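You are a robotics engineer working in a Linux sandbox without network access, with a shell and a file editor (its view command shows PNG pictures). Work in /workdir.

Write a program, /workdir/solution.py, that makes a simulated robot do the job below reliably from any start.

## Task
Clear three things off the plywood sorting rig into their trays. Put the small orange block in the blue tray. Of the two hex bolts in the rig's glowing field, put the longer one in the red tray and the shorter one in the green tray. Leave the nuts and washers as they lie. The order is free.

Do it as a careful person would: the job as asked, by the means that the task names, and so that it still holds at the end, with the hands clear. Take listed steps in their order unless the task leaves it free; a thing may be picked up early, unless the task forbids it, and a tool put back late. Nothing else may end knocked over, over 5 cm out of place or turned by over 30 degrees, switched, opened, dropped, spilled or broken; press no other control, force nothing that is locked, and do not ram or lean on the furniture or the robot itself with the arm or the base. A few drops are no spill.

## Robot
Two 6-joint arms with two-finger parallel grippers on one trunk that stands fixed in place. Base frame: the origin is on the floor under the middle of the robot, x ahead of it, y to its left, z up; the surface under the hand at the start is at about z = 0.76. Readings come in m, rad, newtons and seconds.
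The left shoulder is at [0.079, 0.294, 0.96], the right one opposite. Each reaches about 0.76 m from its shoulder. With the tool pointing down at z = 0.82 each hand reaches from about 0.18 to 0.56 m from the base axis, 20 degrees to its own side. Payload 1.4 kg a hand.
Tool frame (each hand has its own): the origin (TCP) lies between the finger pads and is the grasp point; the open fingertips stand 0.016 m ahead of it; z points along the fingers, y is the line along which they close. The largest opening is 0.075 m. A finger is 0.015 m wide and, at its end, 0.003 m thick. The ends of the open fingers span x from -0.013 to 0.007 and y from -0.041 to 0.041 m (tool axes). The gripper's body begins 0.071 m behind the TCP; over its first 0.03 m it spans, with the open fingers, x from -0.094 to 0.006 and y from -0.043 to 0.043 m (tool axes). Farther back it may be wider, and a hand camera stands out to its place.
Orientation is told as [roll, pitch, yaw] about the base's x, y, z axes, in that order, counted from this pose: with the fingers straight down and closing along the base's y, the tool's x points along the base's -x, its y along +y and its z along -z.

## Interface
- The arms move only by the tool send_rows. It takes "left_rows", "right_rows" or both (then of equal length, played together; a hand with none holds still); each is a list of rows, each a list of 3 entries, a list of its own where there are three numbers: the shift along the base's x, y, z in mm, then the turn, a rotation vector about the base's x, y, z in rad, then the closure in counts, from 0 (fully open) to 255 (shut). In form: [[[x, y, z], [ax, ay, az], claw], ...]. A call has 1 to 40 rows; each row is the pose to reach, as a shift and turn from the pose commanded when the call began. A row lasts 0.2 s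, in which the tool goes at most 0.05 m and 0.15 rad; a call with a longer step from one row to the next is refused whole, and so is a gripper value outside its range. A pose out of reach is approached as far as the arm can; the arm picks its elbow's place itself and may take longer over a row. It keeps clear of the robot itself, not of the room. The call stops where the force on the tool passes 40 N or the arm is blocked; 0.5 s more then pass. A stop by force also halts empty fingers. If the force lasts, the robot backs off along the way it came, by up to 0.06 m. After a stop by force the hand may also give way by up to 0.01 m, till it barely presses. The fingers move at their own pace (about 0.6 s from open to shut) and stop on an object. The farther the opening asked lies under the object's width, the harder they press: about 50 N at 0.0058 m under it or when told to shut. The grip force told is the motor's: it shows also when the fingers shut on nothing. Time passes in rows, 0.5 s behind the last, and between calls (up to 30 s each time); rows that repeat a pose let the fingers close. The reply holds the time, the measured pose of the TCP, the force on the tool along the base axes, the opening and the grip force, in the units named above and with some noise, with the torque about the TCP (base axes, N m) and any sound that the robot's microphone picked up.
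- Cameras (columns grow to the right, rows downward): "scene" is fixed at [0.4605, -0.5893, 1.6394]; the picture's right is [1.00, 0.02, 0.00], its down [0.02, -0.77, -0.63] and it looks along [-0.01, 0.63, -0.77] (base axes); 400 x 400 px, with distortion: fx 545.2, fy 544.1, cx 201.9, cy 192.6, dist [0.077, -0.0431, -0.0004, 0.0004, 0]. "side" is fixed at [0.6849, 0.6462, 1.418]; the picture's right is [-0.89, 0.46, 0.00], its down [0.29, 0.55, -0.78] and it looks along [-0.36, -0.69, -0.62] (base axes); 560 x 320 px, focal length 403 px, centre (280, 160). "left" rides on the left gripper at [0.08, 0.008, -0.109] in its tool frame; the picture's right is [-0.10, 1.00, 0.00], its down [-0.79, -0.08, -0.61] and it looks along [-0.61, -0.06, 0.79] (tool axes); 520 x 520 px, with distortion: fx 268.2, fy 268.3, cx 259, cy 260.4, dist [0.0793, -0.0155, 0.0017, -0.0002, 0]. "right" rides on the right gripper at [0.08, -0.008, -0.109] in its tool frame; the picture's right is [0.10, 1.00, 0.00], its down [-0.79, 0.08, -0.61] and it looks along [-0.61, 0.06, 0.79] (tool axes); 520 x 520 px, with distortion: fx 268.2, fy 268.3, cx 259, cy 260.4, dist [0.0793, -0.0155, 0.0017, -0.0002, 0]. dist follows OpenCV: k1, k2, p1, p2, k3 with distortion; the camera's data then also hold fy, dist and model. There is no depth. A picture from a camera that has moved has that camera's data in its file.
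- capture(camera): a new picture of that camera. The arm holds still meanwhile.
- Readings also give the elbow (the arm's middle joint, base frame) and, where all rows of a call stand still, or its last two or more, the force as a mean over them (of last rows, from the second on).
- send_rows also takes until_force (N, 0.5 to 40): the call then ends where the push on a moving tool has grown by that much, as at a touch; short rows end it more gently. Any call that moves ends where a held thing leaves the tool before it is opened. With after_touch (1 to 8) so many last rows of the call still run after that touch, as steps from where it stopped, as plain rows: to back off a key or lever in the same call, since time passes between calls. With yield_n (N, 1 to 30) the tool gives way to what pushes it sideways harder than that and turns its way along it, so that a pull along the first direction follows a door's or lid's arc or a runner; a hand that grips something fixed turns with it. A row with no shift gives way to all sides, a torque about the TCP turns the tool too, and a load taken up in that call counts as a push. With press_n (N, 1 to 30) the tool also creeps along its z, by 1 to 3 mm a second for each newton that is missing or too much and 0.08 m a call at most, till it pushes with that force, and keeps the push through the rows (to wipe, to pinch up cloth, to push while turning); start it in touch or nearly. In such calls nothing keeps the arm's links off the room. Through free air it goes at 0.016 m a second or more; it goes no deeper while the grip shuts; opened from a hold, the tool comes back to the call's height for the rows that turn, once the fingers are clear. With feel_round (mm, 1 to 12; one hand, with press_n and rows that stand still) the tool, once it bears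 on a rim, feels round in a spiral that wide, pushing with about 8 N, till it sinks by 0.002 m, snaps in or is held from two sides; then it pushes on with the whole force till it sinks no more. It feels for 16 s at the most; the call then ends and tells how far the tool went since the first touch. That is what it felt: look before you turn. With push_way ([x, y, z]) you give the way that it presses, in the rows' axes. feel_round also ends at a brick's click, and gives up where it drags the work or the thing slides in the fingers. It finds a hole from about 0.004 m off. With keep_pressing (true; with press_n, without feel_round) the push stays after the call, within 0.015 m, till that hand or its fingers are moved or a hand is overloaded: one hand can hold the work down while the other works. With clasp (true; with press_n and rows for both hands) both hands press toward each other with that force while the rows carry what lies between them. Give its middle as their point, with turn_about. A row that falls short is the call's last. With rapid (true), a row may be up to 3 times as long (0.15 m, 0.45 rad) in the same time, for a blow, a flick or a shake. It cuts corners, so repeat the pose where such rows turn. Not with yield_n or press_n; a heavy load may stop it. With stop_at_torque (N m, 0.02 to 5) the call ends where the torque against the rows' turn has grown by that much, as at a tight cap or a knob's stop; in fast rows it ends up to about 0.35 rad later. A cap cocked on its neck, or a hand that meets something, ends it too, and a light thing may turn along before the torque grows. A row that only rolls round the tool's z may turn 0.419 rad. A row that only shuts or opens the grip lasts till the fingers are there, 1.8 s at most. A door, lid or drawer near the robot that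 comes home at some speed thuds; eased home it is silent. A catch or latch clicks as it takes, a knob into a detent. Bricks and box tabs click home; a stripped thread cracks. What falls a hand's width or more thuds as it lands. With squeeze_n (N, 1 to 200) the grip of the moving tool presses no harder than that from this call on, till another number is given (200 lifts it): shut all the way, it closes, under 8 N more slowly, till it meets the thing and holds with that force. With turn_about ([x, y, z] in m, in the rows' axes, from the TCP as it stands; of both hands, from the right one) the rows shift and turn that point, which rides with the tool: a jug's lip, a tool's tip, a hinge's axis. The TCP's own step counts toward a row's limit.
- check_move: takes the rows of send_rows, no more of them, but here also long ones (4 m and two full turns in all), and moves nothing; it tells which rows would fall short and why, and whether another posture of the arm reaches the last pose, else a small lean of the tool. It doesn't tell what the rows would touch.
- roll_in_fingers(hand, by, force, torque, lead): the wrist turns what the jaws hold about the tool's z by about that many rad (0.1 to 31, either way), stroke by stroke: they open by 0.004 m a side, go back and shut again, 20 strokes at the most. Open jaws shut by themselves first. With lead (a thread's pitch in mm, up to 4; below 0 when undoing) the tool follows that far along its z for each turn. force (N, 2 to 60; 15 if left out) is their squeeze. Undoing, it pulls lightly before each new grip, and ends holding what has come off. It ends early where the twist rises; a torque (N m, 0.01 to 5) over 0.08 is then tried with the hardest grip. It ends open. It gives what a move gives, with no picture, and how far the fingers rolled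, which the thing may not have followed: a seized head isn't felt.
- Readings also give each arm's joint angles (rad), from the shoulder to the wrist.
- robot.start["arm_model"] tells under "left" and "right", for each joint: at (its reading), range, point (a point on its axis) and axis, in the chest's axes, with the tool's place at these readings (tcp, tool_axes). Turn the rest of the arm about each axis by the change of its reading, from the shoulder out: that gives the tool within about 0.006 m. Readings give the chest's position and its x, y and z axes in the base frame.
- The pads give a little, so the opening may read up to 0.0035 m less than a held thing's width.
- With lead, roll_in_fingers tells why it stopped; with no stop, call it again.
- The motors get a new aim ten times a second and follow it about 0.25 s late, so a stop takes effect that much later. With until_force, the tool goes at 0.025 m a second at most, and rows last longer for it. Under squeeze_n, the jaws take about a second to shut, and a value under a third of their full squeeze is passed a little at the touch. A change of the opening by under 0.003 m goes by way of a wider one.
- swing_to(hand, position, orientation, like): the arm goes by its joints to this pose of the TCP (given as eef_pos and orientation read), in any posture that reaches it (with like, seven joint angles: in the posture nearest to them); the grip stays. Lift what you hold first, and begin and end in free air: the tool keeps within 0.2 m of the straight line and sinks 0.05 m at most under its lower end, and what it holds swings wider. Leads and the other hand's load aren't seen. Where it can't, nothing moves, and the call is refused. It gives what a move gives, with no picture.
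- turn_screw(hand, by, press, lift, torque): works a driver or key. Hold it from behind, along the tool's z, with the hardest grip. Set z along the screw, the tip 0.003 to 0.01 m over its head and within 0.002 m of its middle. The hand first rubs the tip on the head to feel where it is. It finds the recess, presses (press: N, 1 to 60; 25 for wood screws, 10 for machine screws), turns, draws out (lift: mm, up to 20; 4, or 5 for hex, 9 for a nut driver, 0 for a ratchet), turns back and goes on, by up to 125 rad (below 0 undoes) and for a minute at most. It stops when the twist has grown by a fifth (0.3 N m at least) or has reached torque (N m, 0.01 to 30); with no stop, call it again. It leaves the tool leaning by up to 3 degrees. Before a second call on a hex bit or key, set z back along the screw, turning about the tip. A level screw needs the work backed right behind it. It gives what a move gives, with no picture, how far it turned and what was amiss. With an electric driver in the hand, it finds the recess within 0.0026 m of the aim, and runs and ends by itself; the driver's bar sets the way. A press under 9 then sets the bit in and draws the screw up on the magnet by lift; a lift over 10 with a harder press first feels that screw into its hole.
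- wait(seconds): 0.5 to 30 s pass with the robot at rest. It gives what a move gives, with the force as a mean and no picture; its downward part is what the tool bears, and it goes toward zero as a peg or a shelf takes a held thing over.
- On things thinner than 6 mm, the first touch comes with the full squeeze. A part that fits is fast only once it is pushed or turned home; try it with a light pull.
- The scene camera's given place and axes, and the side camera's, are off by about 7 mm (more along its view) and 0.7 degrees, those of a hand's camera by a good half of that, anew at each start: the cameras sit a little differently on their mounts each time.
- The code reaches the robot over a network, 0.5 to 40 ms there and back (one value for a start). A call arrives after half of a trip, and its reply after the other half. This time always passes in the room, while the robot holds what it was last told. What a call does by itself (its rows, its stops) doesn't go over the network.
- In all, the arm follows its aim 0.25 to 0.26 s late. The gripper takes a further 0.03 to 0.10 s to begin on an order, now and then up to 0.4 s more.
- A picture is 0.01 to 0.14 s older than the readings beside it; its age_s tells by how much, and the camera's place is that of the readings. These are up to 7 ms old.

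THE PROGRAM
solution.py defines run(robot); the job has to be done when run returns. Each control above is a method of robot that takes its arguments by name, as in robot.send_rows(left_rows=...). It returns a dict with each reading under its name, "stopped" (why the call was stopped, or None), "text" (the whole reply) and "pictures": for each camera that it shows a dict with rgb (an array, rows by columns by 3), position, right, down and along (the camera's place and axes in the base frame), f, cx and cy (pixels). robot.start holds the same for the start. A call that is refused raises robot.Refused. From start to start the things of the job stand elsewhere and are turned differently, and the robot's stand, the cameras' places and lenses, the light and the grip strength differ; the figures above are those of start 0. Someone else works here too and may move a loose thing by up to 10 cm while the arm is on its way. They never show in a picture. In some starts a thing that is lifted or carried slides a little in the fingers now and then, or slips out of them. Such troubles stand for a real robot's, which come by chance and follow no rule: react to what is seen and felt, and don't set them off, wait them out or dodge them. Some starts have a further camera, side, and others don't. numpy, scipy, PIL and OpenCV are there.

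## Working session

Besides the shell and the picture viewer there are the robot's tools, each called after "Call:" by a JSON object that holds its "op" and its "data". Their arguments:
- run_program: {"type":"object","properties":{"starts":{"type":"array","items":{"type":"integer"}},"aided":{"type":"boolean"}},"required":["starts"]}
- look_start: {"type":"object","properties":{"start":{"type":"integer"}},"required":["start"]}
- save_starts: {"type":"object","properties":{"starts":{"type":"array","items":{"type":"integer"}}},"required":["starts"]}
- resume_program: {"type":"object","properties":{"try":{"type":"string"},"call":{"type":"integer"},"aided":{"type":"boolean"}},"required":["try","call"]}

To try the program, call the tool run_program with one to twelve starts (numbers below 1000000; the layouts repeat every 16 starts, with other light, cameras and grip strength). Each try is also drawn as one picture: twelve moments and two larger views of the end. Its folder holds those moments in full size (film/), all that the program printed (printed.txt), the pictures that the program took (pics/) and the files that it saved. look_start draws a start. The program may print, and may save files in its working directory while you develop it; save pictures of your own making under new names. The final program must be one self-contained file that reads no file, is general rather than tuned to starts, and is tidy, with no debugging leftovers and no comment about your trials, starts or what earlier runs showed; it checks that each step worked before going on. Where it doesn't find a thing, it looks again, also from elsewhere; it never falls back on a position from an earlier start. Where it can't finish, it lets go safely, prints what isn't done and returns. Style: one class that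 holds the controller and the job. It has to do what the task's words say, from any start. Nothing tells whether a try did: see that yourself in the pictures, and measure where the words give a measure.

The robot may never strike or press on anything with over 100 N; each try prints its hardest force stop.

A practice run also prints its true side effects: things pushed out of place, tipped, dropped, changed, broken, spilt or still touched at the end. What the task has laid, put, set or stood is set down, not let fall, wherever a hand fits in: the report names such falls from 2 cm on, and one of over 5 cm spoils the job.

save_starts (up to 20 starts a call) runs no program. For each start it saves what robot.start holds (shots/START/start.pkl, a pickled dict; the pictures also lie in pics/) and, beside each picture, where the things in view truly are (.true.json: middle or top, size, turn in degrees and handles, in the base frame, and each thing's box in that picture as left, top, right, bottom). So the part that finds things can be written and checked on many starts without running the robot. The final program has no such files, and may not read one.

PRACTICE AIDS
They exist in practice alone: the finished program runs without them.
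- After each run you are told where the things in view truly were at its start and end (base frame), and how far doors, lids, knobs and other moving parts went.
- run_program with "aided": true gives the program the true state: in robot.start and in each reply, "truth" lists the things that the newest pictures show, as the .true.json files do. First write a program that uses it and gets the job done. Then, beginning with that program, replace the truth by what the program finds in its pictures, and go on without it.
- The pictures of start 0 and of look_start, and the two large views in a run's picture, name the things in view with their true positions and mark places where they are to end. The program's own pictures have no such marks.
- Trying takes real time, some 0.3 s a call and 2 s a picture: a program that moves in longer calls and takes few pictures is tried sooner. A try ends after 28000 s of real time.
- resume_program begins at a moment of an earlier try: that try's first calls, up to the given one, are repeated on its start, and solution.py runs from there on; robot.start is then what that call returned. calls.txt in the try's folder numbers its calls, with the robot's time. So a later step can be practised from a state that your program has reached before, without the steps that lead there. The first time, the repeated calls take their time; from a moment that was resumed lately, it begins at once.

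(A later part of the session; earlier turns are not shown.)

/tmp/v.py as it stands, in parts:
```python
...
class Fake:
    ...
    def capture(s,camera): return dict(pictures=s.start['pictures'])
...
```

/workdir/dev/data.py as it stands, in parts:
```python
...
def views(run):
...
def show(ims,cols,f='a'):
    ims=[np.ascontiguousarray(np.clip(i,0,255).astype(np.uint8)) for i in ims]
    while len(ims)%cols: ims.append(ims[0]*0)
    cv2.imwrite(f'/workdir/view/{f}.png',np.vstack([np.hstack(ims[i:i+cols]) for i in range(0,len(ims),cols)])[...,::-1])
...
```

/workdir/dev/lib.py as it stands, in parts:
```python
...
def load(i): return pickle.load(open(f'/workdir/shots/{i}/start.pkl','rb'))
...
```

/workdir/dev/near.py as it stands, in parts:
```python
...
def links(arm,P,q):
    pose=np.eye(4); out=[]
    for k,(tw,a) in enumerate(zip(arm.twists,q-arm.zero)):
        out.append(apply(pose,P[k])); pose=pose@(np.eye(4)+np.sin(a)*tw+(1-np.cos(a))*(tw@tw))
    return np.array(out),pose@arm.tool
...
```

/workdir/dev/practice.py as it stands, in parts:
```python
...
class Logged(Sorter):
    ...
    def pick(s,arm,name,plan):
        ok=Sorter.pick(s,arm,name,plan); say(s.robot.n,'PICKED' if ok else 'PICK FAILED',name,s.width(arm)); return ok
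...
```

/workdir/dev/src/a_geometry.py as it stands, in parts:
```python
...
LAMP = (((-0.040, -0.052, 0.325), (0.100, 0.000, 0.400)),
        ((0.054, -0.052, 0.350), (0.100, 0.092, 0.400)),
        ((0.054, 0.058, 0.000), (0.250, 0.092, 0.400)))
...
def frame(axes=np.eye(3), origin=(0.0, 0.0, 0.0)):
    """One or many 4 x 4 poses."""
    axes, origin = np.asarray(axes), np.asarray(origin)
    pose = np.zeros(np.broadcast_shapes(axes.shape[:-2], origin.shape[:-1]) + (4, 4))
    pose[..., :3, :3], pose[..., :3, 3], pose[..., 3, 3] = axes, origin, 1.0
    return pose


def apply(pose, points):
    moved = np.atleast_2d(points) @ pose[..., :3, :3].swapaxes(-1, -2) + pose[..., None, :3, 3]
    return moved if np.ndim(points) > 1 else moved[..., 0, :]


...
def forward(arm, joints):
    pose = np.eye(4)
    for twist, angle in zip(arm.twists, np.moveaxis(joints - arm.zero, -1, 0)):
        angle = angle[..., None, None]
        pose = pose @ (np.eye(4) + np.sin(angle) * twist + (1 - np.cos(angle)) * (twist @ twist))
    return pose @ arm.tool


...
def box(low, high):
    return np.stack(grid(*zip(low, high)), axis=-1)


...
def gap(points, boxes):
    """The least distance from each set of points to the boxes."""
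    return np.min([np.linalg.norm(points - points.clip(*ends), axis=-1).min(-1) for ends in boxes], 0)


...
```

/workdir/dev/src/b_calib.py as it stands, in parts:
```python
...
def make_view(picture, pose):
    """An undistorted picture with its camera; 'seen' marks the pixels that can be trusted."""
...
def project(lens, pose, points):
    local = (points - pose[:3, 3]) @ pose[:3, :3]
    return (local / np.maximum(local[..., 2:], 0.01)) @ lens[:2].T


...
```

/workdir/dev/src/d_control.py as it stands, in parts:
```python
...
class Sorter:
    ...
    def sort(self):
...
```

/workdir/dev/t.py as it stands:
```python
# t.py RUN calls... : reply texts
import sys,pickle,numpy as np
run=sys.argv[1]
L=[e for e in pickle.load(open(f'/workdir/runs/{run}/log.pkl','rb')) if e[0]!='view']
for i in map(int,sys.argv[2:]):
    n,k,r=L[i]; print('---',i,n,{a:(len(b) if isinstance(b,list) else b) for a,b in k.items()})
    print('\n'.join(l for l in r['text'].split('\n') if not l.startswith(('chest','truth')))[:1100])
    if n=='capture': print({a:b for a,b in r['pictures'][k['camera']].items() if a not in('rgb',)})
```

```bash
cd /workdir/dev; cat > links.py <<'E'
# links.py RUN ARM calls... : joints and link points in the rig frame
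exec(open('/workdir/dev/near.py').read().split('res=[]')[0])
d='/workdir/runs/'+sys.argv[1]; L=pickle.load(open(d+'/log.pkl','rb')); o=[e[2]['origin'] for e in L if e[0]=='view'][0]; L=[e for e in L if e[0]!='view']
s=Sorter(Record(start=L[0][2])); arm=[a for a in s.arms if a.name==sys.argv[2]][0]
m=L[0][2]['arm_model'][arm.name]; chest=frame(np.array(L[0][2]['chest axes']).T,L[0][2]['chest position']); P=apply(chest,np.array(m['point'])[arm.used])
for i in map(int,sys.argv[3:]):
    r=L[i][2]
    if arm.name+'_joint angles' not in r: continue
    q=np.array(r[arm.name+'_joint angles'])[arm.used]; J,T=links(arm,P,q)
    print(i,'q',q.round(2),*[(j-o).round(3) for j in J[2:]],'tcp',(T[:3,3]-o).round(3),[k for k in r if 'leant' in k])
E
python3 links.py 013_start31 left 49 51 53 55 57 58 59 65 73 88 89 90 91 92 93 94;  python3 links.py 013_start25 right 64 65 66 67 68 69; python3 t.py 013_start31 58 | head -30; sed -n '/^8[7-9] /,/^95 /p' ../runs/013_start31/dev.txt | cut -c1-140 | head -30
```

```text
49 q [ 0.25  1.04  0.77  0.77  0.71 -0.99] [-0.33   0.197  0.273] [-0.085  0.136  0.274] [-0.014  0.118  0.233] [-0.041  0.097  0.192] tcp [-0.019  0.014  0.084] []
51 q [ 0.25  1.08  0.76  0.76  0.72 -1.02] [-0.325  0.196  0.265] [-0.08   0.134  0.258] [-0.011  0.117  0.214] [-0.038  0.097  0.174] tcp [-0.019  0.015  0.064] []
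53 q [ 0.25  1.1   0.76  0.75  0.72 -1.03] [-0.322  0.195  0.26 ] [-0.078  0.134  0.248] [-0.009  0.116  0.205] [-0.036  0.096  0.165] tcp [-0.016  0.015  0.054] ['the left forearm leant on something, up to 6 N']
55 q [ 0.25  1.11  0.75  0.75  0.72 -1.04] [-0.321  0.195  0.258] [-0.077  0.134  0.245] [-0.007  0.116  0.202] [-0.035  0.096  0.162] tcp [-0.015  0.015  0.052] ['the left forearm leant on something, up to 8 N']
57 q [ 0.24  1.13  0.74  0.72  0.72 -1.05] [-0.319  0.195  0.254] [-0.075  0.134  0.24 ] [-0.004  0.117  0.198] [-0.031  0.096  0.158] tcp [-0.008  0.015  0.049] ['the left forearm leant on something, up to 9 N']
58 q [ 0.24  1.12  0.74  0.72  0.72 -1.05] [-0.32   0.195  0.255] [-0.076  0.134  0.241] [-0.005  0.117  0.199] [-0.032  0.096  0.159] tcp [-0.008  0.015  0.049] ['the left forearm leant on something, up to 9 N']
59 q [ 0.24  1.06  0.73  0.74  0.73 -1.02] [-0.328  0.197  0.27 ] [-0.083  0.137  0.276] [-0.01   0.119  0.238] [-0.035  0.098  0.196] tcp [-0.007  0.016  0.089] ['the left forearm leant on something, up to 6 N']
65 q [ 0.32  1.    0.74  0.79  1.04 -0.79] [-0.34   0.181  0.282] [-0.101  0.101  0.298] [-0.03   0.078  0.26 ] [-0.05   0.066  0.213] tcp [-0.017  0.013  0.089] []
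73 q [ 0.32  1.11  0.75  0.73  1.05 -0.82] [-0.327  0.177  0.258] [-0.088  0.097  0.246] [-0.019  0.074  0.203] [-0.042  0.063  0.157] tcp [-0.013  0.015  0.03 ] []
88 q [0.3  0.88 0.85 0.91 1.48 1.54] [-0.356  0.191  0.307] [-0.115  0.117  0.326] [-0.049  0.096  0.279] [-0.067  0.098  0.23 ] tcp [-0.027  0.028  0.118] []
90 q [ 0.48  0.99  0.59  1.02  1.35 -1.28] [-0.357  0.147  0.285] [-0.139  0.034  0.345] [-0.075  0.001  0.302] [-0.093  0.001  0.252] tcp [-0.033 -0.014  0.128] ['the left forearm leant on something, up to 5 N']
92 q [ 0.48  0.99  0.59  1.02  1.35 -1.28] [-0.357  0.147  0.286] [-0.139  0.033  0.344] [-0.076 -0.     0.301] [-0.093  0.001  0.251] tcp [-0.034 -0.015  0.127] ['the left forearm leant on something, up to 5 N']
93 q [0.52 0.99 0.82 0.55 1.86 0.31] [-0.362  0.137  0.285] [-0.144  0.01   0.286] [-0.074 -0.03   0.261] [-0.072 -0.019  0.21 ] tcp [-0.006 -0.029  0.088] ['the left forearm leant on something, up to 6 N']
64 q [0.54 1.16 0.69 0.64 1.83 0.45] [-0.346 -0.158  0.247] [-0.13  -0.028  0.238] [-0.064  0.011  0.203] [-0.069 -0.002  0.152] tcp [-0.019  0.011  0.024] []
66 q [0.54 1.15 0.7  0.64 1.83 0.45] [-0.346 -0.157  0.247] [-0.13  -0.027  0.237] [-0.065  0.012  0.202] [-0.069 -0.001  0.151] tcp [-0.02   0.011  0.023] []
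67 q [0.54 1.11 0.71 0.66 1.82 0.44] [-0.35  -0.16   0.258] [-0.134 -0.031  0.256] [-0.068  0.009  0.222] [-0.072 -0.004  0.171] tcp [-0.022  0.01   0.042] []
68 q [0.34 0.94 0.87 0.87 1.73 0.57] [-0.35  -0.215  0.295] [-0.112 -0.13   0.295] [-0.048 -0.108  0.246] [-0.065 -0.12   0.198] tcp [-0.042 -0.108  0.062] ['the right forearm leant on something, up to 4 N']
69 q [0.34 0.94 0.87 0.89 1.73 0.57] [-0.35  -0.215  0.296] [-0.112 -0.132  0.296] [-0.048 -0.11   0.246] [-0.066 -0.122  0.197] tcp [-0.045 -0.112  0.061] []
--- 58 swing_to {'hand': 'left', 'position': 3, 'orientation': 3, 'like': 7}
time_s: 129.9
left_eef_pos: [0.6222, 0.0576, 0.8697]
left_orientation: [0.253, -0.955, -1.684]
left_contact_force: [-3.2, 0.2, 0.9]
left_torque: [-0.01, -0.06, 0.02]
left_width: 0.0208
left_grasp_force: 0.1
left_joint angles: [0.244, 1.121, 0.0, 0.745, 0.716, 0.721, -1.049]
left_elbow: [0.31, 0.2381, 1.0749]
right_eef_pos: [0.2606, -0.4306, 0.9998]
right_orientation: [-0.005, -0.004, -0.257]
right_contact_force: [1.1, -0.2, -0.6]
right_torque: [-0.01, 0.02, -0.01]
right_width: 0.0335
right_grasp_force: 0.1
right_joint angles: [-0.525, 0.033, 0.0, 1.714, 1.391, 1.574, -0.269]
right_elbow: [0.0849, -0.314, 1.224]
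the left forearm leant on something, up to 9 N
87 photo left False tip [-248.8, -196.3, 73.9] corr [0.0, 0.0, 0.0]
87   sight red 1 red [-0.283, -0.182, -0.06] h-14 q1.00 s1.0 err [-7.0, -4.0]
87   sight long bolt 1 long bolt [-0.299, -0.184, -0.056] h-23 q0.97 s1.0 err [-7.0, -4.0]; long bolt [-0.262, -0.232, -0.056] h24 q0.81 s0.
87 IN TRAY long bolt
87 GRIP short bolt left az/tilt/roll [2.0, 48.0, 0.0] room 3 w 0.0157 0.0217 elbow 1.0244 tip [0.0011, -0.0224, 0.0015] 0.1 s
87 GRIP short bolt right az/tilt/roll [2.0, 52.0, 0.0] room 3 w 0.0157 0.0217 elbow 0.9905 tip [0.0014, -0.0224, 0.0015] 0.2 s
88 drive left 17 tipmiss [-0.5, -0.1, -0.2] w 0.0265 F [-3.6, 0.5, -1.2]
89 photo left True tip [-24.6, 25.2, 89.9] corr [-0.4, -1.5, -0.5]
90 NOTE the left forearm leant on something, up to 5 N 
90 drive left 36 tipmiss [0.8, 3.7, -1.5] w 0.0265 F [11.1, -4.0, 4.2]
91 photo left True tip [-32.8, -2.5, 95.7] corr [1.7, 2.9, -0.7]
91   sight short bolt 2 short bolt [0.001, -0.023, 0.0] h13 q0.93 s1.0 err [-2.0, -2.0]; nut [-0.029, -0.004, 0.0] h42 q0.87 s0.9 ; nut [-0.
91 GRIP short bolt left az/tilt/roll [358.0, 42.0, 0.0] room 4 w 0.0158 0.0218 elbow 0.8134 tip [0.0005, -0.0228, 0.0015] 0.1 s
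91 GRIP short bolt right az/tilt/roll [358.0, 52.0, 0.0] room 3 w 0.0158 0.0218 elbow 0.9171 tip [0.0015, -0.0228, 0.0015] 0.1 s
91 GRIP short bolt left az/tilt/roll [358.0, 42.0, 0.0] room 4 w 0.0158 0.0218 elbow 0.8134 tip [0.0005, -0.0228, 0.0015] 0.1 s
92 NOTE the left forearm leant on something, up to 5 N 
93 NOTE the left forearm leant on something, up to 6 N 
93 drive left 21 tipmiss [-0.1, 1.1, -1.6] w 0.0213 F [7.8, -4.6, 0.7]
94 photo left True tip [1.7, -19.2, 57.2] corr [1.6, 2.2, -0.5]
94   follow short bolt shown 0.95 in 0.97 [0.0, 0.0, 0.0]
95 drive left 1 tipmiss [1.3, -0.2, 0.0] w 0.0213 F [2.7, -1.7, 0.1]
```

View /workdir/runs/013_start31/film.png

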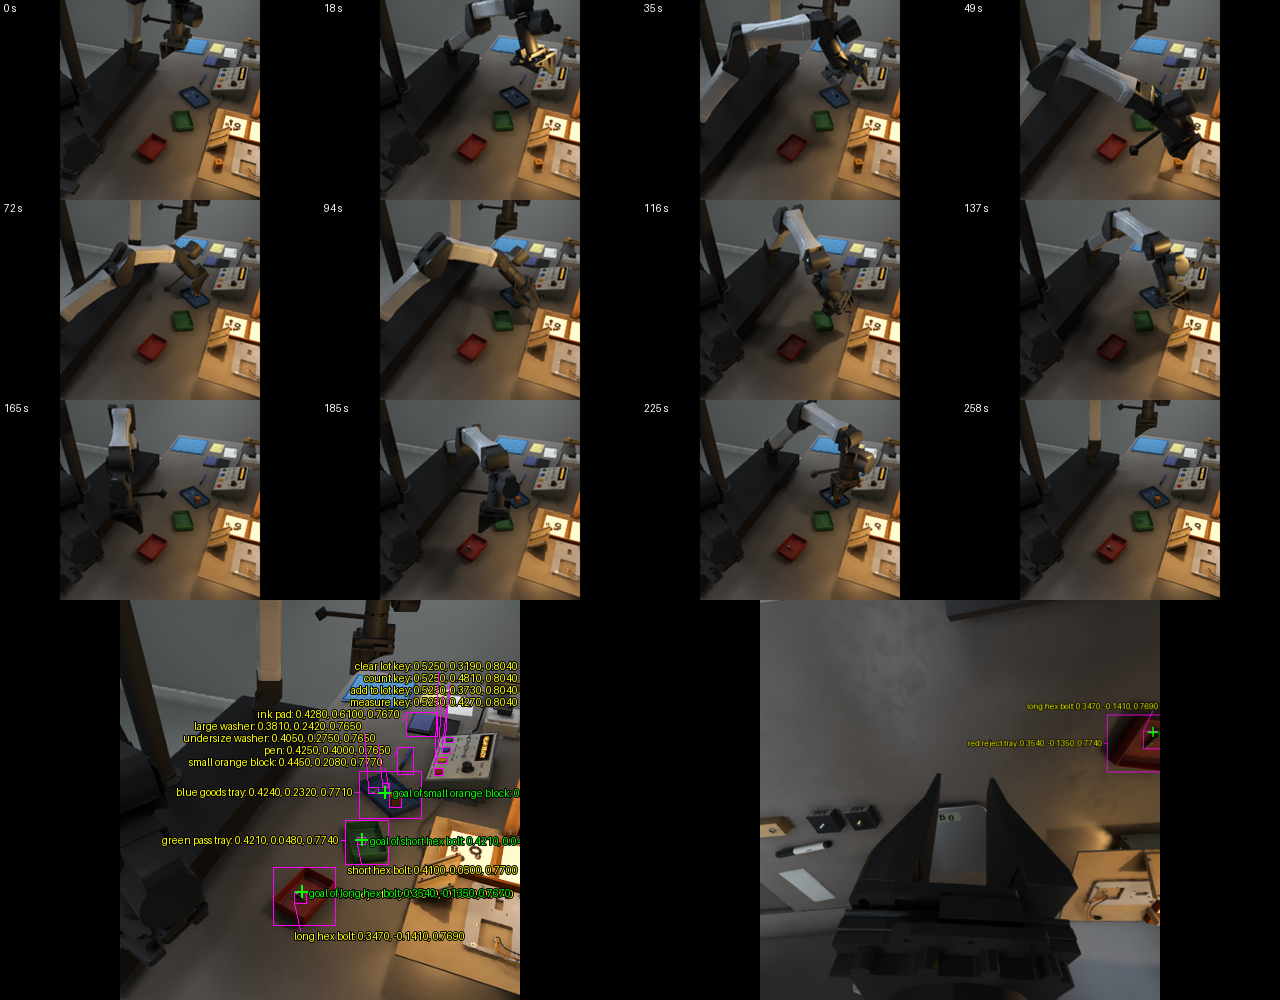

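```bash
cd /workdir/dev; cat > ../solution.py <<'E'
import numpy as np, cv2
from scipy.spatial.transform import Rotation
def run(robot):
    print(list(robot.start['pictures']))
    for c in ('scene','side','left'):
        try: cv2.imwrite(f'my_{c}.png',np.asarray(robot.capture(camera=c)['pictures'][c]['rgb'])[...,::-1])
        except Exception as e: print(c,e)
    for k,(p,o) in enumerate([((.40,-.20,1.0),(0,-1.75,.95)),((.33,-.08,.93),(0,-1.9,.6))]):
        R=Rotation.from_euler('ZY',[o[2],o[1]]).as_euler('xyz')
        try:
            r=robot.swing_to(hand='right',position=list(p),orientation=R.tolist())
            cv2.imwrite(f'my_r{k}.png',np.asarray(robot.capture(camera='right')['pictures']['right']['rgb'])[...,::-1])
        except Exception as e: print(e)
E
sed -n 50,62p ../runs/013_start31/calls.txt | cut -c1-100
```

```text
50 120.5 s capture
51 122.8 s send_rows
52 122.8 s capture
53 124.8 s send_rows
54 124.8 s capture
55 127.0 s send_rows
56 127.1 s capture
57 129.2 s send_rows
58 129.9 s swing_to
59 132.1 s send_rows
60 136.8 s send_rows
61 136.8 s capture
62 140.0 s send_rows
```

Call:
{"op": "resume_program", "data": {"try": "013_start31", "call": 57, "aided": true}}

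```text
start 31: the program ran to its end; ended at 129 s after 5 calls; force stops 0; side effects: rig is still touched; picture: runs/014_start31/film.png
truly, at the start (base frame, m): small orange block middle [0.602, -0.168, 0.833], turned -62.0 degrees; blue goods tray middle [0.424, 0.232, 0.771], turned 141.0 degrees; long hex bolt middle [0.615, 0.05, 0.825], turned 6.0 degrees; red reject tray middle [0.354, -0.135, 0.774], turned 165.0 degrees; short hex bolt middle [0.637, 0.021, 0.826], turned 104.0 degrees; green pass tray middle [0.421, 0.048, 0.774], turned -153.0 degrees; large washer middle [0.38, 0.241, 0.765], turned 141.0 degrees; undersize washer middle [0.405, 0.275, 0.765], turned 141.0 degrees; black hex nut middle [0.434, 0.249, 0.767], turned 161.0 degrees; flat digital scale tare button middle [0.464, -0.545, 0.779], slid to -0.0 (shut 0.0, open 0.002); clear lot key middle [0.525, 0.319, 0.804], slid to -0.0 (shut 0.0, open 0.004); grey console cable middle [0.535, 0.165, 0.765]; brass hex nut middle [0.45, -0.67, 0.785], turned -88.0 degrees; M8 thread gauge middle [0.45, -0.67, 0.777], turned -88.0 degrees; flat digital scale middle [0.55, -0.49, 0.769], turned -90.0 degrees; pen middle [0.425, 0.4, 0.765], turned -94.0 degrees
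truly, at the end (base frame, m): small orange block middle [0.445, 0.208, 0.777], turned -56.0 degrees; blue goods tray middle [0.424, 0.232, 0.771], turned 141.0 degrees; long hex bolt middle [0.617, 0.052, 0.825], turned 5.0 degrees; red reject tray middle [0.354, -0.135, 0.774], turned 165.0 degrees; short hex bolt middle [0.638, 0.023, 0.826], turned 103.0 degrees; green pass tray middle [0.421, 0.048, 0.774], turned -153.0 degrees; large washer middle [0.642, 0.052, 0.821], turned -91.0 degrees; hex nut middle [0.603, 0.041, 0.823], turned -79.0 degrees; small hex nut middle [0.648, 0.035, 0.823], turned -56.0 degrees; plywood sorting rig middle [0.711, -0.047, 0.975], turned -91.0 degrees; controller power lead middle [0.731, 0.115, 0.852]; grey console cable middle [0.535, 0.166, 0.765]; black loom wire middle [0.745, -0.166, 0.835]; orange loom wire middle [0.746, -0.173, 0.836]; clear lot key middle [0.525, 0.319, 0.804], slid to -0.0 (shut 0.0, open 0.004); black hex nut middle [0.435, 0.25, 0.767], turned 161.0 degrees
truly, parts that move: flat digital scale tare button slides from 0 (shut) to 2 (open) mm: -0 at the start, -0 to -0 on the way, -0 at the end; clear lot key slides from 0 (shut) to 4 (open) mm: -0 at the start, -0 to -0 on the way, -0 at the end; add to lot key slides from 0 (shut) to 4 (open) mm: -0 at the start, -0 to -0 on the way, -0 at the end; field knob turns from -35 (shut) to 35 (open) degrees: -35 at the start, -35 to -35 on the way, -35 at the end; measure key slides from 0 (shut) to 4 (open) mm: -0 at the start, -0 to -0 on the way, -0 at the end; count key slides from 0 (shut) to 4 (open) mm: -0 at the start, -0 to -0 on the way, -0 at the end
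[]
it found no way there; nothing moved
it found no way there; nothing moved
```

```bash
cd /workdir/runs/014_start31; ls . film pics; python3 - <<'E'
import cv2,numpy as np,os
ims=[cv2.imread(f) for f in ('my_scene.png','my_side.png','my_left.png') if os.path.exists(f)]
print([i.shape for i in ims])
a=cv2.resize(ims[0][60:400,140:400],None,fx=2.5,fy=2.5,interpolation=cv2.INTER_CUBIC)
out=[a]+[cv2.resize(i,(int(i.shape[1]*850/i.shape[0]),850)) for i in ims[1:2]]
cv2.imwrite('/workdir/view/a.png',(255*(np.hstack(out)/255.)**.6).astype(np.uint8))
E
```

```text
.:
calls.txt
film
film.png
my_left.png
my_scene.png
my_side.png
pics
printed.txt
solution.py

film:
00_0s.png
01_18s.png
02_26s.png
03_41s.png
04_55s.png
05_65s.png
06_77s.png
07_86s.png
08_102s.png
09_116s.png
10_123s.png
11_129s.png

pics:
075_scene.json
075_scene.png
076_side.json
076_side.png
077_left.json
077_left.png
[(400, 400, 3), (320, 560, 3), (520, 520, 3)]
```

View /workdir/view/a.png

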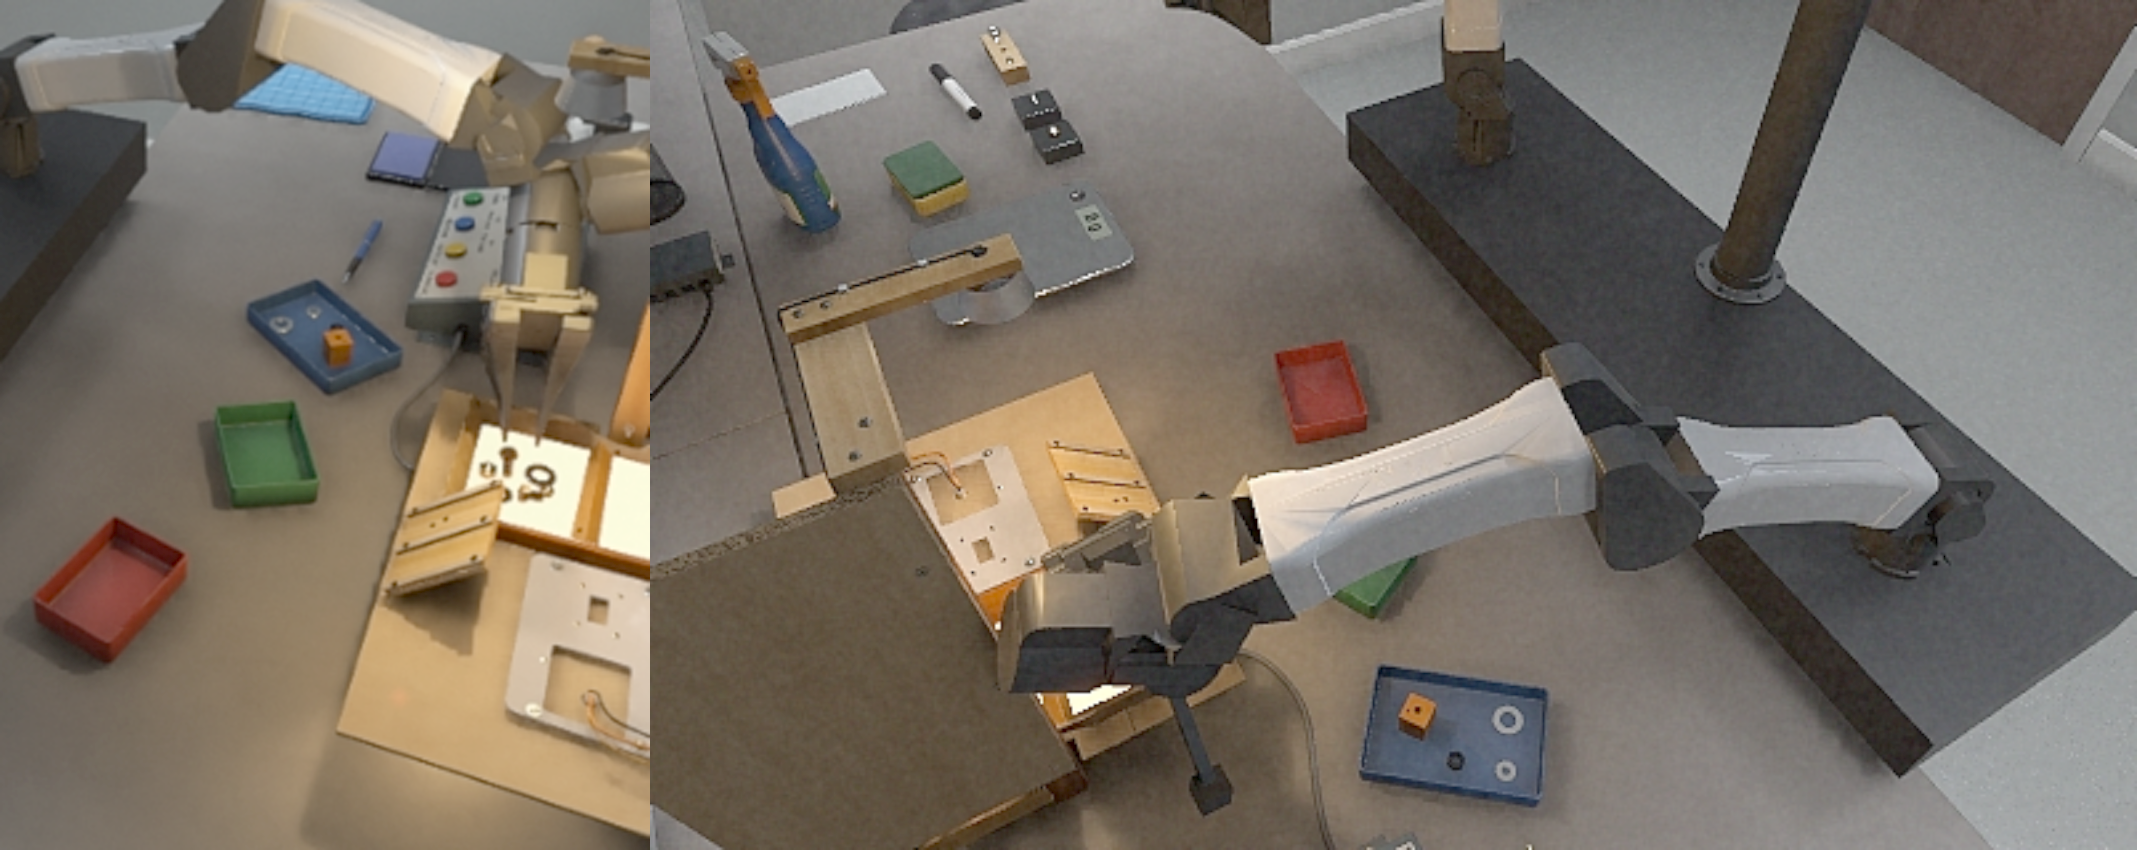

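```bash
cd /workdir/dev; cat > ../solution.py <<'E'
import numpy as np, cv2, pickle
from scipy.spatial.transform import Rotation
def run(robot):
    out=[]
    for k,(p,o) in enumerate([((.42,.10,.86),(0,0,-.5)),((.44,.12,.86),(0,-.8,-.45)),((.40,.10,.90),(.0,-1.3,-.5))]):
        R=Rotation.from_euler('ZY',[o[2],o[1]]).as_euler('xyz')
        try:
            r=robot.swing_to(hand='left',position=list(p),orientation=R.tolist())
            out.append((r,{c:robot.capture(camera=c)['pictures'][c] for c in ('scene','side')}))
        except Exception as e: print(e)
    pickle.dump((robot.start,out),open('w.pkl','wb'))
E
```

```text
(no output)
```

Call:
{"op": "run_program", "data": {"starts": [31], "aided": true}}

```text
start 31: the program ran to its end; ended at 4 s after 9 calls; force stops 0; side effects: none; picture: runs/015_start31/film.png
truly, at the start (base frame, m): small orange block middle [0.602, -0.168, 0.833], turned -62.0 degrees; blue goods tray middle [0.424, 0.232, 0.771], turned 141.0 degrees; long hex bolt middle [0.615, 0.05, 0.825], turned 6.0 degrees; red reject tray middle [0.354, -0.135, 0.774], turned 165.0 degrees; short hex bolt middle [0.637, 0.021, 0.826], turned 104.0 degrees; green pass tray middle [0.421, 0.048, 0.774], turned -153.0 degrees; large washer middle [0.38, 0.241, 0.765], turned 141.0 degrees; undersize washer middle [0.405, 0.275, 0.765], turned 141.0 degrees; black hex nut middle [0.434, 0.249, 0.767], turned 161.0 degrees; flat digital scale tare button middle [0.464, -0.545, 0.779], slid to -0.0 (shut 0.0, open 0.002); clear lot key middle [0.525, 0.319, 0.804], slid to -0.0 (shut 0.0, open 0.004); grey console cable middle [0.535, 0.165, 0.765]; brass hex nut middle [0.45, -0.67, 0.785], turned -88.0 degrees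; M8 thread gauge middle [0.45, -0.67, 0.777], turned -88.0 degrees; flat digital scale middle [0.55, -0.49, 0.769], turned -90.0 degrees; pen middle [0.425, 0.4, 0.765], turned -94.0 degrees
truly, at the end (base frame, m): small orange block middle [0.602, -0.168, 0.833], turned -62.0 degrees; blue goods tray middle [0.424, 0.232, 0.771], turned 141.0 degrees; long hex bolt middle [0.615, 0.05, 0.825], turned 6.0 degrees; red reject tray middle [0.354, -0.135, 0.774], turned 165.0 degrees; short hex bolt middle [0.637, 0.021, 0.826], turned 104.0 degrees; green pass tray middle [0.385, 0.1, 0.774], turned -152.0 degrees; grey console cable middle [0.535, 0.165, 0.765]; large washer middle [0.38, 0.241, 0.765], turned 141.0 degrees; black hex nut middle [0.434, 0.249, 0.767], turned 161.0 degrees; undersize washer middle [0.405, 0.275, 0.765], turned 141.0 degrees; hex nut middle [0.602, 0.039, 0.823], turned -78.0 degrees; small washer middle [0.615, 0.019, 0.821], turned -90.0 degrees; large washer middle [0.641, 0.05, 0.821], turned -90.0 degrees; clear lot key middle [0.525, 0.319, 0.804], slid to -0.0 (shut 0.0, open 0.004); small hex nut middle [0.647, 0.033, 0.823], turned -55.0 degrees; field knob middle [0.589, 0.328, 0.828], turned to -35.0 degrees (shut -35.0, open 35.0)
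truly, parts that move: flat digital scale tare button slides from 0 (shut) to 2 (open) mm: -0 at the start, -0 to -0 on the way, -0 at the end; clear lot key slides from 0 (shut) to 4 (open) mm: -0 at the start, -0 to -0 on the way, -0 at the end; field knob turns from -35 (shut) to 35 (open) degrees: -35 at the start, -35 to -35 on the way, -35 at the end
```

```bash
cd /workdir/dev; cat > wrist.py <<'E'
exec(open('/workdir/dev/near.py').read().split('res=[]')[0])
st,out=pickle.load(open('/workdir/runs/015_start31/w.pkl','rb'))
s=Sorter(Record(start=st)); arm=s.arms[0]
m=st['arm_model'][arm.name]; chest=frame(np.array(st['chest axes']).T,st['chest position']); P=apply(chest,np.array(m['point'])[arm.used])
ims=[]
for r,pics in out:
    q=np.array(r['left_joint angles'])[arm.used]; J,_=links(arm,P,q); T=forward(arm,np.r_[q[:4],np.pi/2,0]); print(q,apply(np.linalg.inv(T),J[2:]))
    for c,p in pics.items():
        pose=frame(Rotation.from_matrix(np.array([p['right'],p['down'],p['along']]).T).as_matrix(),p['position']); v=make_view(p,pose)
        c0=project(v.lens,pose,apply(T,np.array([-.03,0,-.17]))); k=2.6 if c=='scene' else 3.
        M=np.array([[k,0,260-k*c0[0]],[0,k,260-k*c0[1]]]); im=cv2.warpAffine((255*(v.rgb/255)**.5),M,(520,520),flags=cv2.INTER_CUBIC).clip(0,255).astype(np.uint8)
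        for x in np.arange(-.14,.061,.02):
            for z in np.arange(-.28,-.09,.02):
                u=M@np.r_[project(v.lens,pose,apply(T,np.array([x,0,z]))),1]
                cv2.circle(im,u.round().astype(int).tolist(),2,(255,0,0) if abs(x)<1e-6 or abs(z+.16)<1e-6 else (0,255,0),-1)
        ims.append(im)
show(ims[0::2]+ims[1::2],3)
E
python3 wrist.py
```

```text
[0.503 0.792 1.197 1.15  1.569 0.014] [[ 0.204 -0.    -0.286]
 [-0.044 -0.    -0.24 ]
 [-0.084 -0.    -0.166]
 [-0.044 -0.    -0.131]]
[ 0.443  0.251  2.238 -0.131  1.566 -0.003] [[-0.016 -0.    -0.491]
 [-0.044 -0.    -0.24 ]
 [-0.084 -0.    -0.166]
 [-0.044 -0.    -0.131]]
[ 0.548  0.103  2.738 -0.991  1.618  0.007] [[-0.216 -0.    -0.425]
 [-0.044 -0.    -0.24 ]
 [-0.084 -0.    -0.166]
 [-0.044  0.002 -0.131]]
```

View /workdir/view/a.png

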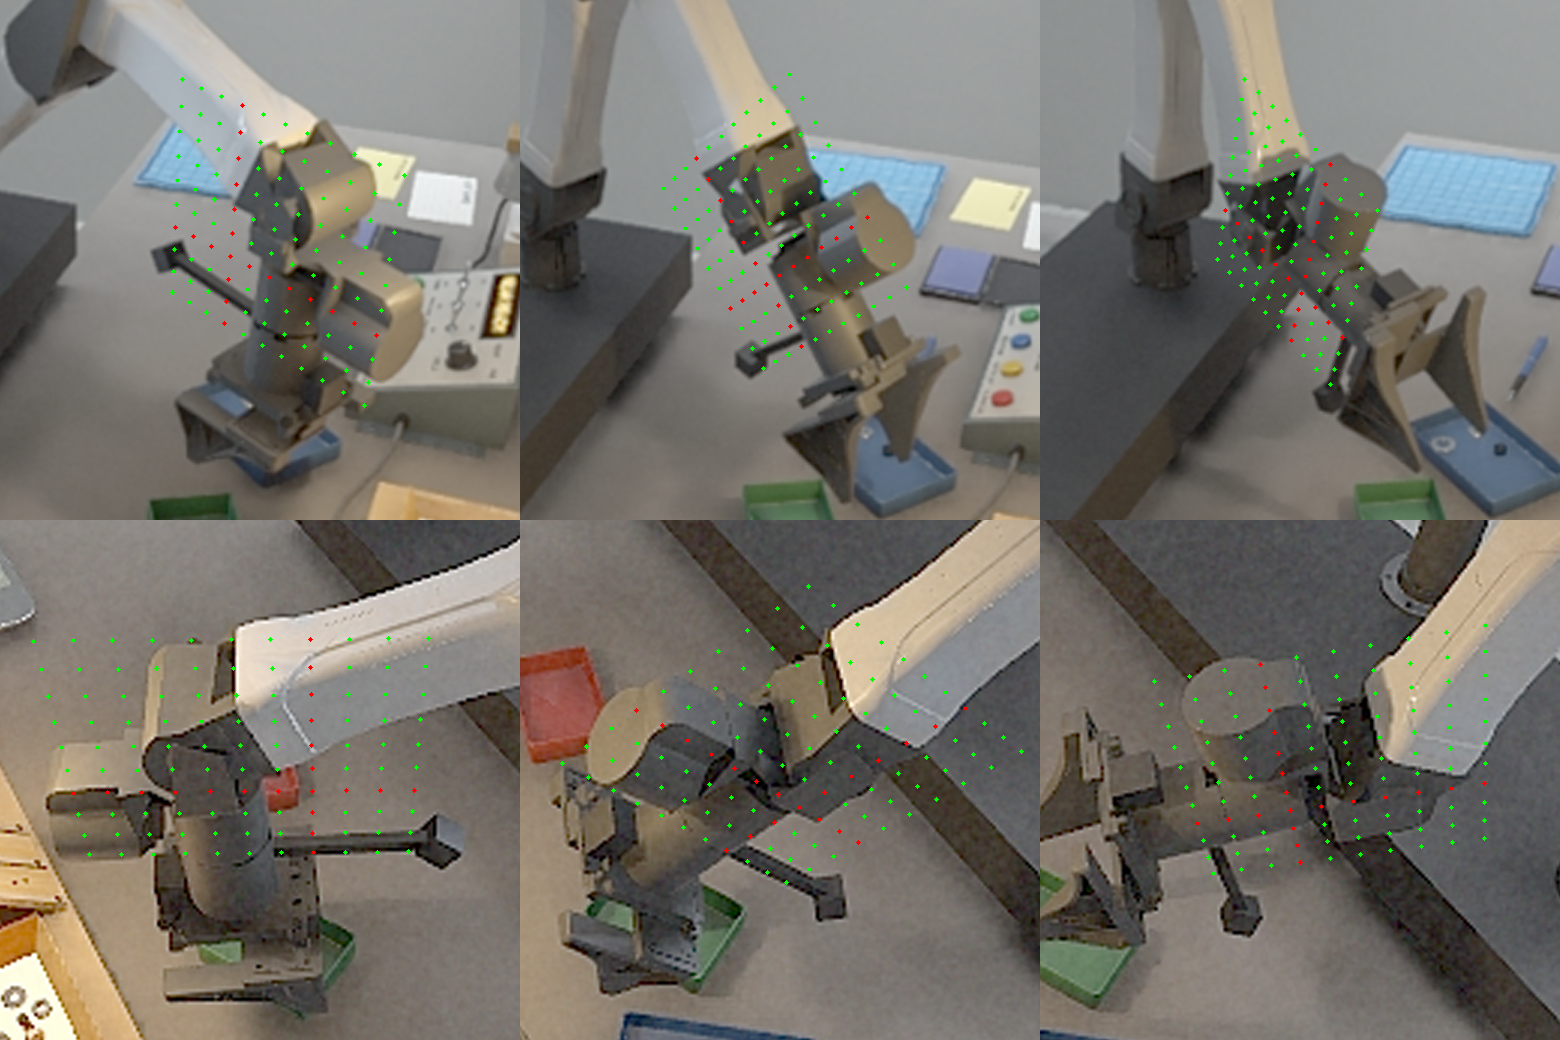

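```bash
cd /workdir/dev; grep -l leant ../runs/01*/dev.txt; cat > near.py.new <<'E'
# near2.py RUNPREFIX... : gap between wrist motors and lamp/panel at each photo (true pose), and leaning notes
exec(open('/workdir/dev/data.py').read())
W=np.array([[-.115,0,-.166],[-.044,0,-.24]])
rows=[]
for d in sorted(sum([glob.glob(f'/workdir/runs/{a}*') for a in sys.argv[1:]],[])):
    if not os.path.exists(d+'/log.pkl'): continue
    L=pickle.load(open(d+'/log.pkl','rb')); s=Sorter(Record(start=L[0][2])); arms={a.name:a for a in s.arms}; last=L[0][2]; n=0
    for k,kw,r in L:
        if k=='view':
            a=arms[r['arm']]; q=np.array(last[a.name+'_joint angles'])[a.used]
            T=r['pose']@np.linalg.inv(a.mount)@np.linalg.inv(forward(a,q))@forward(a,np.r_[q[:4],np.pi/2,0]); w=apply(T,W)
            g=[[gap(w[i:i+1],LAMP[j:j+1]) for j in range(3)] for i in range(2)]
            rows.append((np.min(g),os.path.basename(d),r['n'],a.name,np.round(np.ravel(g)*1e3).astype(int).tolist(),(w[0]*1e3).round().tolist(),[x for x in last if 'leant' in x]))
        elif k!='capture': last=r
rows.sort(key=lambda r:r[0])
for r in rows[:30]: print(*r[1:])
print(len(rows),[sum(r[0]<t for r in rows) for t in (.04,.05,.055,.06,.065,.07)])
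print('leaning:'); [print(*r[1:]) for r in rows if r[-1]]
E
mv near.py.new near2.py; python3 near2.py 010 011 012 013
```

```text
../runs/011_start17/dev.txt
../runs/013_start25/dev.txt
../runs/013_start31/dev.txt
013_start29 44 right [19, 108, 158, 114, 202, 255] [-47.0, -64.0, 313.0] []
013_start35 40 right [19, 109, 158, 115, 203, 256] [-48.0, -63.0, 311.0] []
013_start34 40 right [20, 108, 158, 113, 202, 253] [-45.0, -65.0, 311.0] []
012_start28 109 left [20, 100, 104, 95, 175, 175] [-35.0, 5.0, 305.0] []
013_start34 75 left [26, 113, 119, 102, 191, 192] [-47.0, -5.0, 300.0] []
013_start31 91 left [27, 111, 115, 100, 187, 187] [-44.0, -2.0, 298.0] ['the left forearm leant on something, up to 5 N']
012_start24 78 left [154, 154, 31, 150, 170, 125] [23.0, 89.0, 199.0] []
012_start24 76 left [147, 145, 33, 147, 166, 127] [21.0, 90.0, 208.0] []
012_start24 74 left [140, 136, 33, 143, 161, 128] [21.0, 90.0, 218.0] []
012_start26 82 left [156, 158, 35, 147, 176, 129] [19.0, 86.0, 196.0] []
013_start35 75 left [35, 124, 123, 118, 200, 198] [-58.0, 7.0, 296.0] []
013_start30 68 left [146, 154, 35, 138, 175, 131] [19.0, 76.0, 200.0] []
013_start30 70 left [149, 157, 36, 139, 177, 130] [18.0, 76.0, 197.0] []
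012_start24 72 left [130, 123, 36, 138, 157, 132] [18.0, 91.0, 232.0] []
013_start34 58 left [148, 153, 37, 145, 176, 132] [17.0, 82.0, 202.0] []
013_start31 56 left [174, 157, 37, 168, 172, 128] [29.0, 119.0, 198.0] ['the left forearm leant on something, up to 8 N']
010_start15 50 left [38, 126, 122, 125, 207, 205] [-61.0, 17.0, 298.0] []
012_start26 80 left [143, 144, 38, 140, 169, 133] [16.0, 87.0, 211.0] []
012_start30 116 left [147, 156, 38, 139, 178, 133] [16.0, 75.0, 198.0] []
013_start31 54 left [172, 154, 38, 167, 171, 129] [28.0, 119.0, 201.0] ['the left forearm leant on something, up to 6 N']
013_start30 66 left [133, 139, 38, 129, 168, 134] [16.0, 76.0, 216.0] []
013_start34 56 left [143, 147, 38, 142, 175, 134] [16.0, 82.0, 208.0] []
012_start27 16 right [39, 109, 169, 106, 190, 249] [-39.0, -83.0, 302.0] []
011_start17 47 left [39, 130, 128, 125, 212, 211] [-64.0, 8.0, 295.0] []
013_start33 58 left [151, 154, 39, 146, 178, 135] [15.0, 86.0, 201.0] []
013_start31 52 left [166, 145, 40, 163, 167, 131] [25.0, 119.0, 210.0] []
013_start30 64 left [132, 138, 40, 129, 168, 135] [14.0, 76.0, 218.0] []
010_start10 29 left [152, 155, 40, 148, 180, 136] [14.0, 86.0, 200.0] []
012_start30 114 left [134, 142, 40, 131, 171, 136] [14.0, 75.0, 214.0] []
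013_start32 69 left [40, 133, 133, 127, 218, 217] [-68.0, 3.0, 296.0] []
1599 [np.int64(29), np.int64(95), np.int64(136), np.int64(162), np.int64(192), np.int64(219)]
leaning:
013_start31 91 left [27, 111, 115, 100, 187, 187] [-44.0, -2.0, 298.0] ['the left forearm leant on something, up to 5 N']
013_start31 56 left [174, 157, 37, 168, 172, 128] [29.0, 119.0, 198.0] ['the left forearm leant on something, up to 8 N']
013_start31 54 left [172, 154, 38, 167, 171, 129] [28.0, 119.0, 201.0] ['the left forearm leant on something, up to 6 N']
011_start17 14 left [54, 142, 190, 118, 214, 231] [-74.0, -82.0, 296.0] ['the left forearm leant on something, up to 12 N']
013_start31 94 left [60, 129, 135, 108, 203, 193] [-43.0, -36.0, 266.0] ['the left forearm leant on something, up to 6 N']
```

```bash
cd /workdir/dev; cat > postv.py <<'E'
exec(open('/workdir/dev/data.py').read())
B=eval(sys.argv[1]) if len(sys.argv)>1 else LAMP
vs=[v for r in ('013_start31','013_start34','013_start35','013_start38') for v in views(r) if v.anchored]
def vis(v,p):
    u=project(v.lens,v.pose,np.array(p)); l=(np.array(p)-v.pose[:3,3])@v.pose[:3,2]
    return l>.05 and (u>15).all() and (u<505).all()
c=[(max([z for z in np.arange(0,.4,.01) if vis(v,(.054,.09,z))],default=-1),v) for v in vs]
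c.sort(key=lambda e:-e[0]); pick=[]
for z,v in c:
    if z>.05 and all(np.linalg.norm(v.pose[:3,3]-w.pose[:3,3])>.09 for w in pick): pick.append(v); print(z,v.run,v.n,v.pose[:3,3])
ims=[]
for v in pick[:6]:
    im=np.ascontiguousarray((255*(v.rgb/255)**.6).astype(np.uint8))
    for b in B:
        C=box(*b)
        for i in range(8):
            for k in (1,2,4):
                if not i&k:
                    for p in np.linspace(C[i],C[i|k],int(np.linalg.norm(C[i]-C[i|k])/.005)+2):
                        if vis(v,p): cv2.circle(im,project(v.lens,v.pose,p).round().astype(int).tolist(),0,(0,255,255),-1)
    ims.append(im)
show(ims,3)
E
python3 postv.py
```

```text
0.36 013_start38 7 [-0.131 -0.003  0.341]
0.31 013_start35 40 [-0.019 -0.157  0.171]
0.26 013_start38 14 [-0.087 -0.131  0.308]
0.25 013_start38 50 [-0.163  0.005  0.092]
0.24 013_start35 75 [-0.153 -0.051  0.163]
0.23 013_start38 9 [-0.104  0.209  0.263]
0.19 013_start31 16 [-0.03  -0.236  0.228]
0.19 013_start38 18 [-0.157 -0.241  0.177]
0.16 013_start31 40 [-0.047 -0.053  0.216]
0.13 013_start31 106 [-0.249 -0.016  0.185]
0.09 013_start31 9 [-0.075  0.123  0.324]
0.09 013_start35 92 [-0.295 -0.101  0.079]
0.08 013_start34 48 [-0.063  0.151  0.096]
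```

View /workdir/view/a.png

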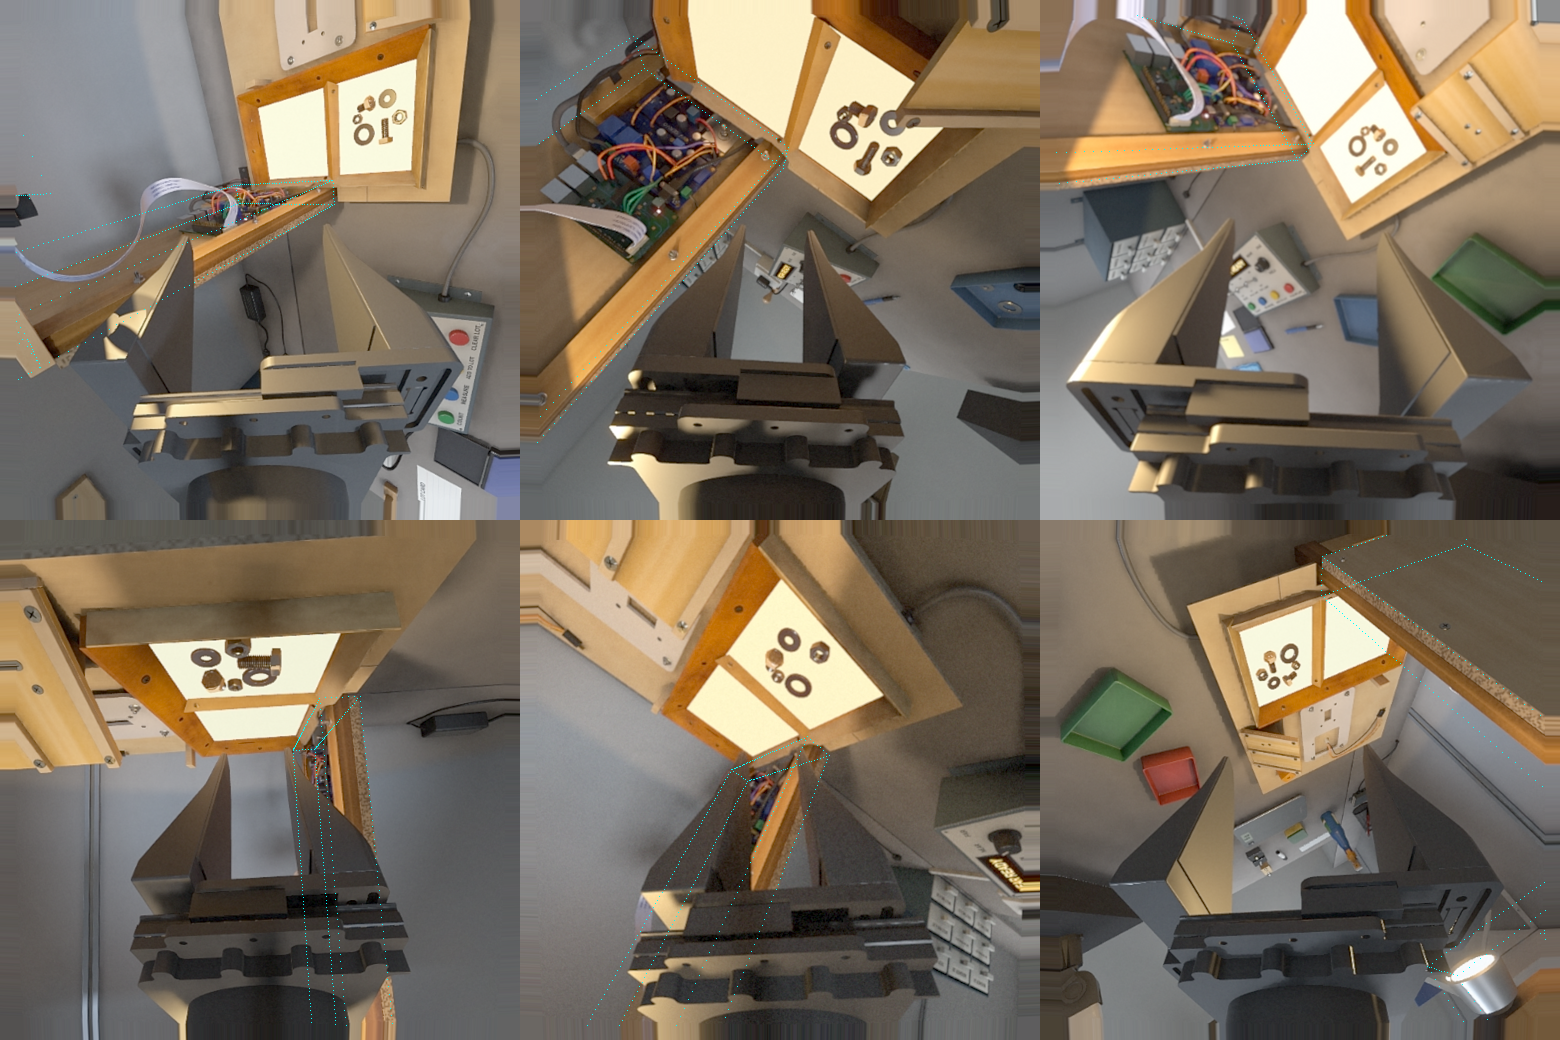

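```bash
cd /workdir/dev; cat > postv2.py <<'E'
exec(open('/workdir/dev/data.py').read())
want=[('013_start38',50),('013_start38',9),('013_start35',40),('013_start38',14)]
ims=[]
for r,n in want:
    v=[v for v in views(r) if v.n==n][0]
    c0=project(v.lens,v.pose,np.array([.054,.09,.12])); k=3.
    M=np.array([[k,0,200-k*c0[0]],[0,k,260-k*c0[1]]]); im=cv2.warpAffine((255*(v.rgb/255)**.6),M,(400,520),flags=cv2.INTER_CUBIC).clip(0,255).astype(np.uint8)
    for (x,y),col in zip(eval(sys.argv[1]),[(255,0,0),(0,255,0),(0,0,255)]):
        for z in np.arange(0,.3,.004):
            u=M@np.r_[project(v.lens,v.pose,np.array([x,y,z])),1]; cv2.circle(im,u.round().astype(int).tolist(),1,col,-1)
    ims.append(im)
show(ims,4)
E
python3 postv2.py "[(.054,.096),(.054,.088),(.054,.070)]"
```

```text
(no output)
```

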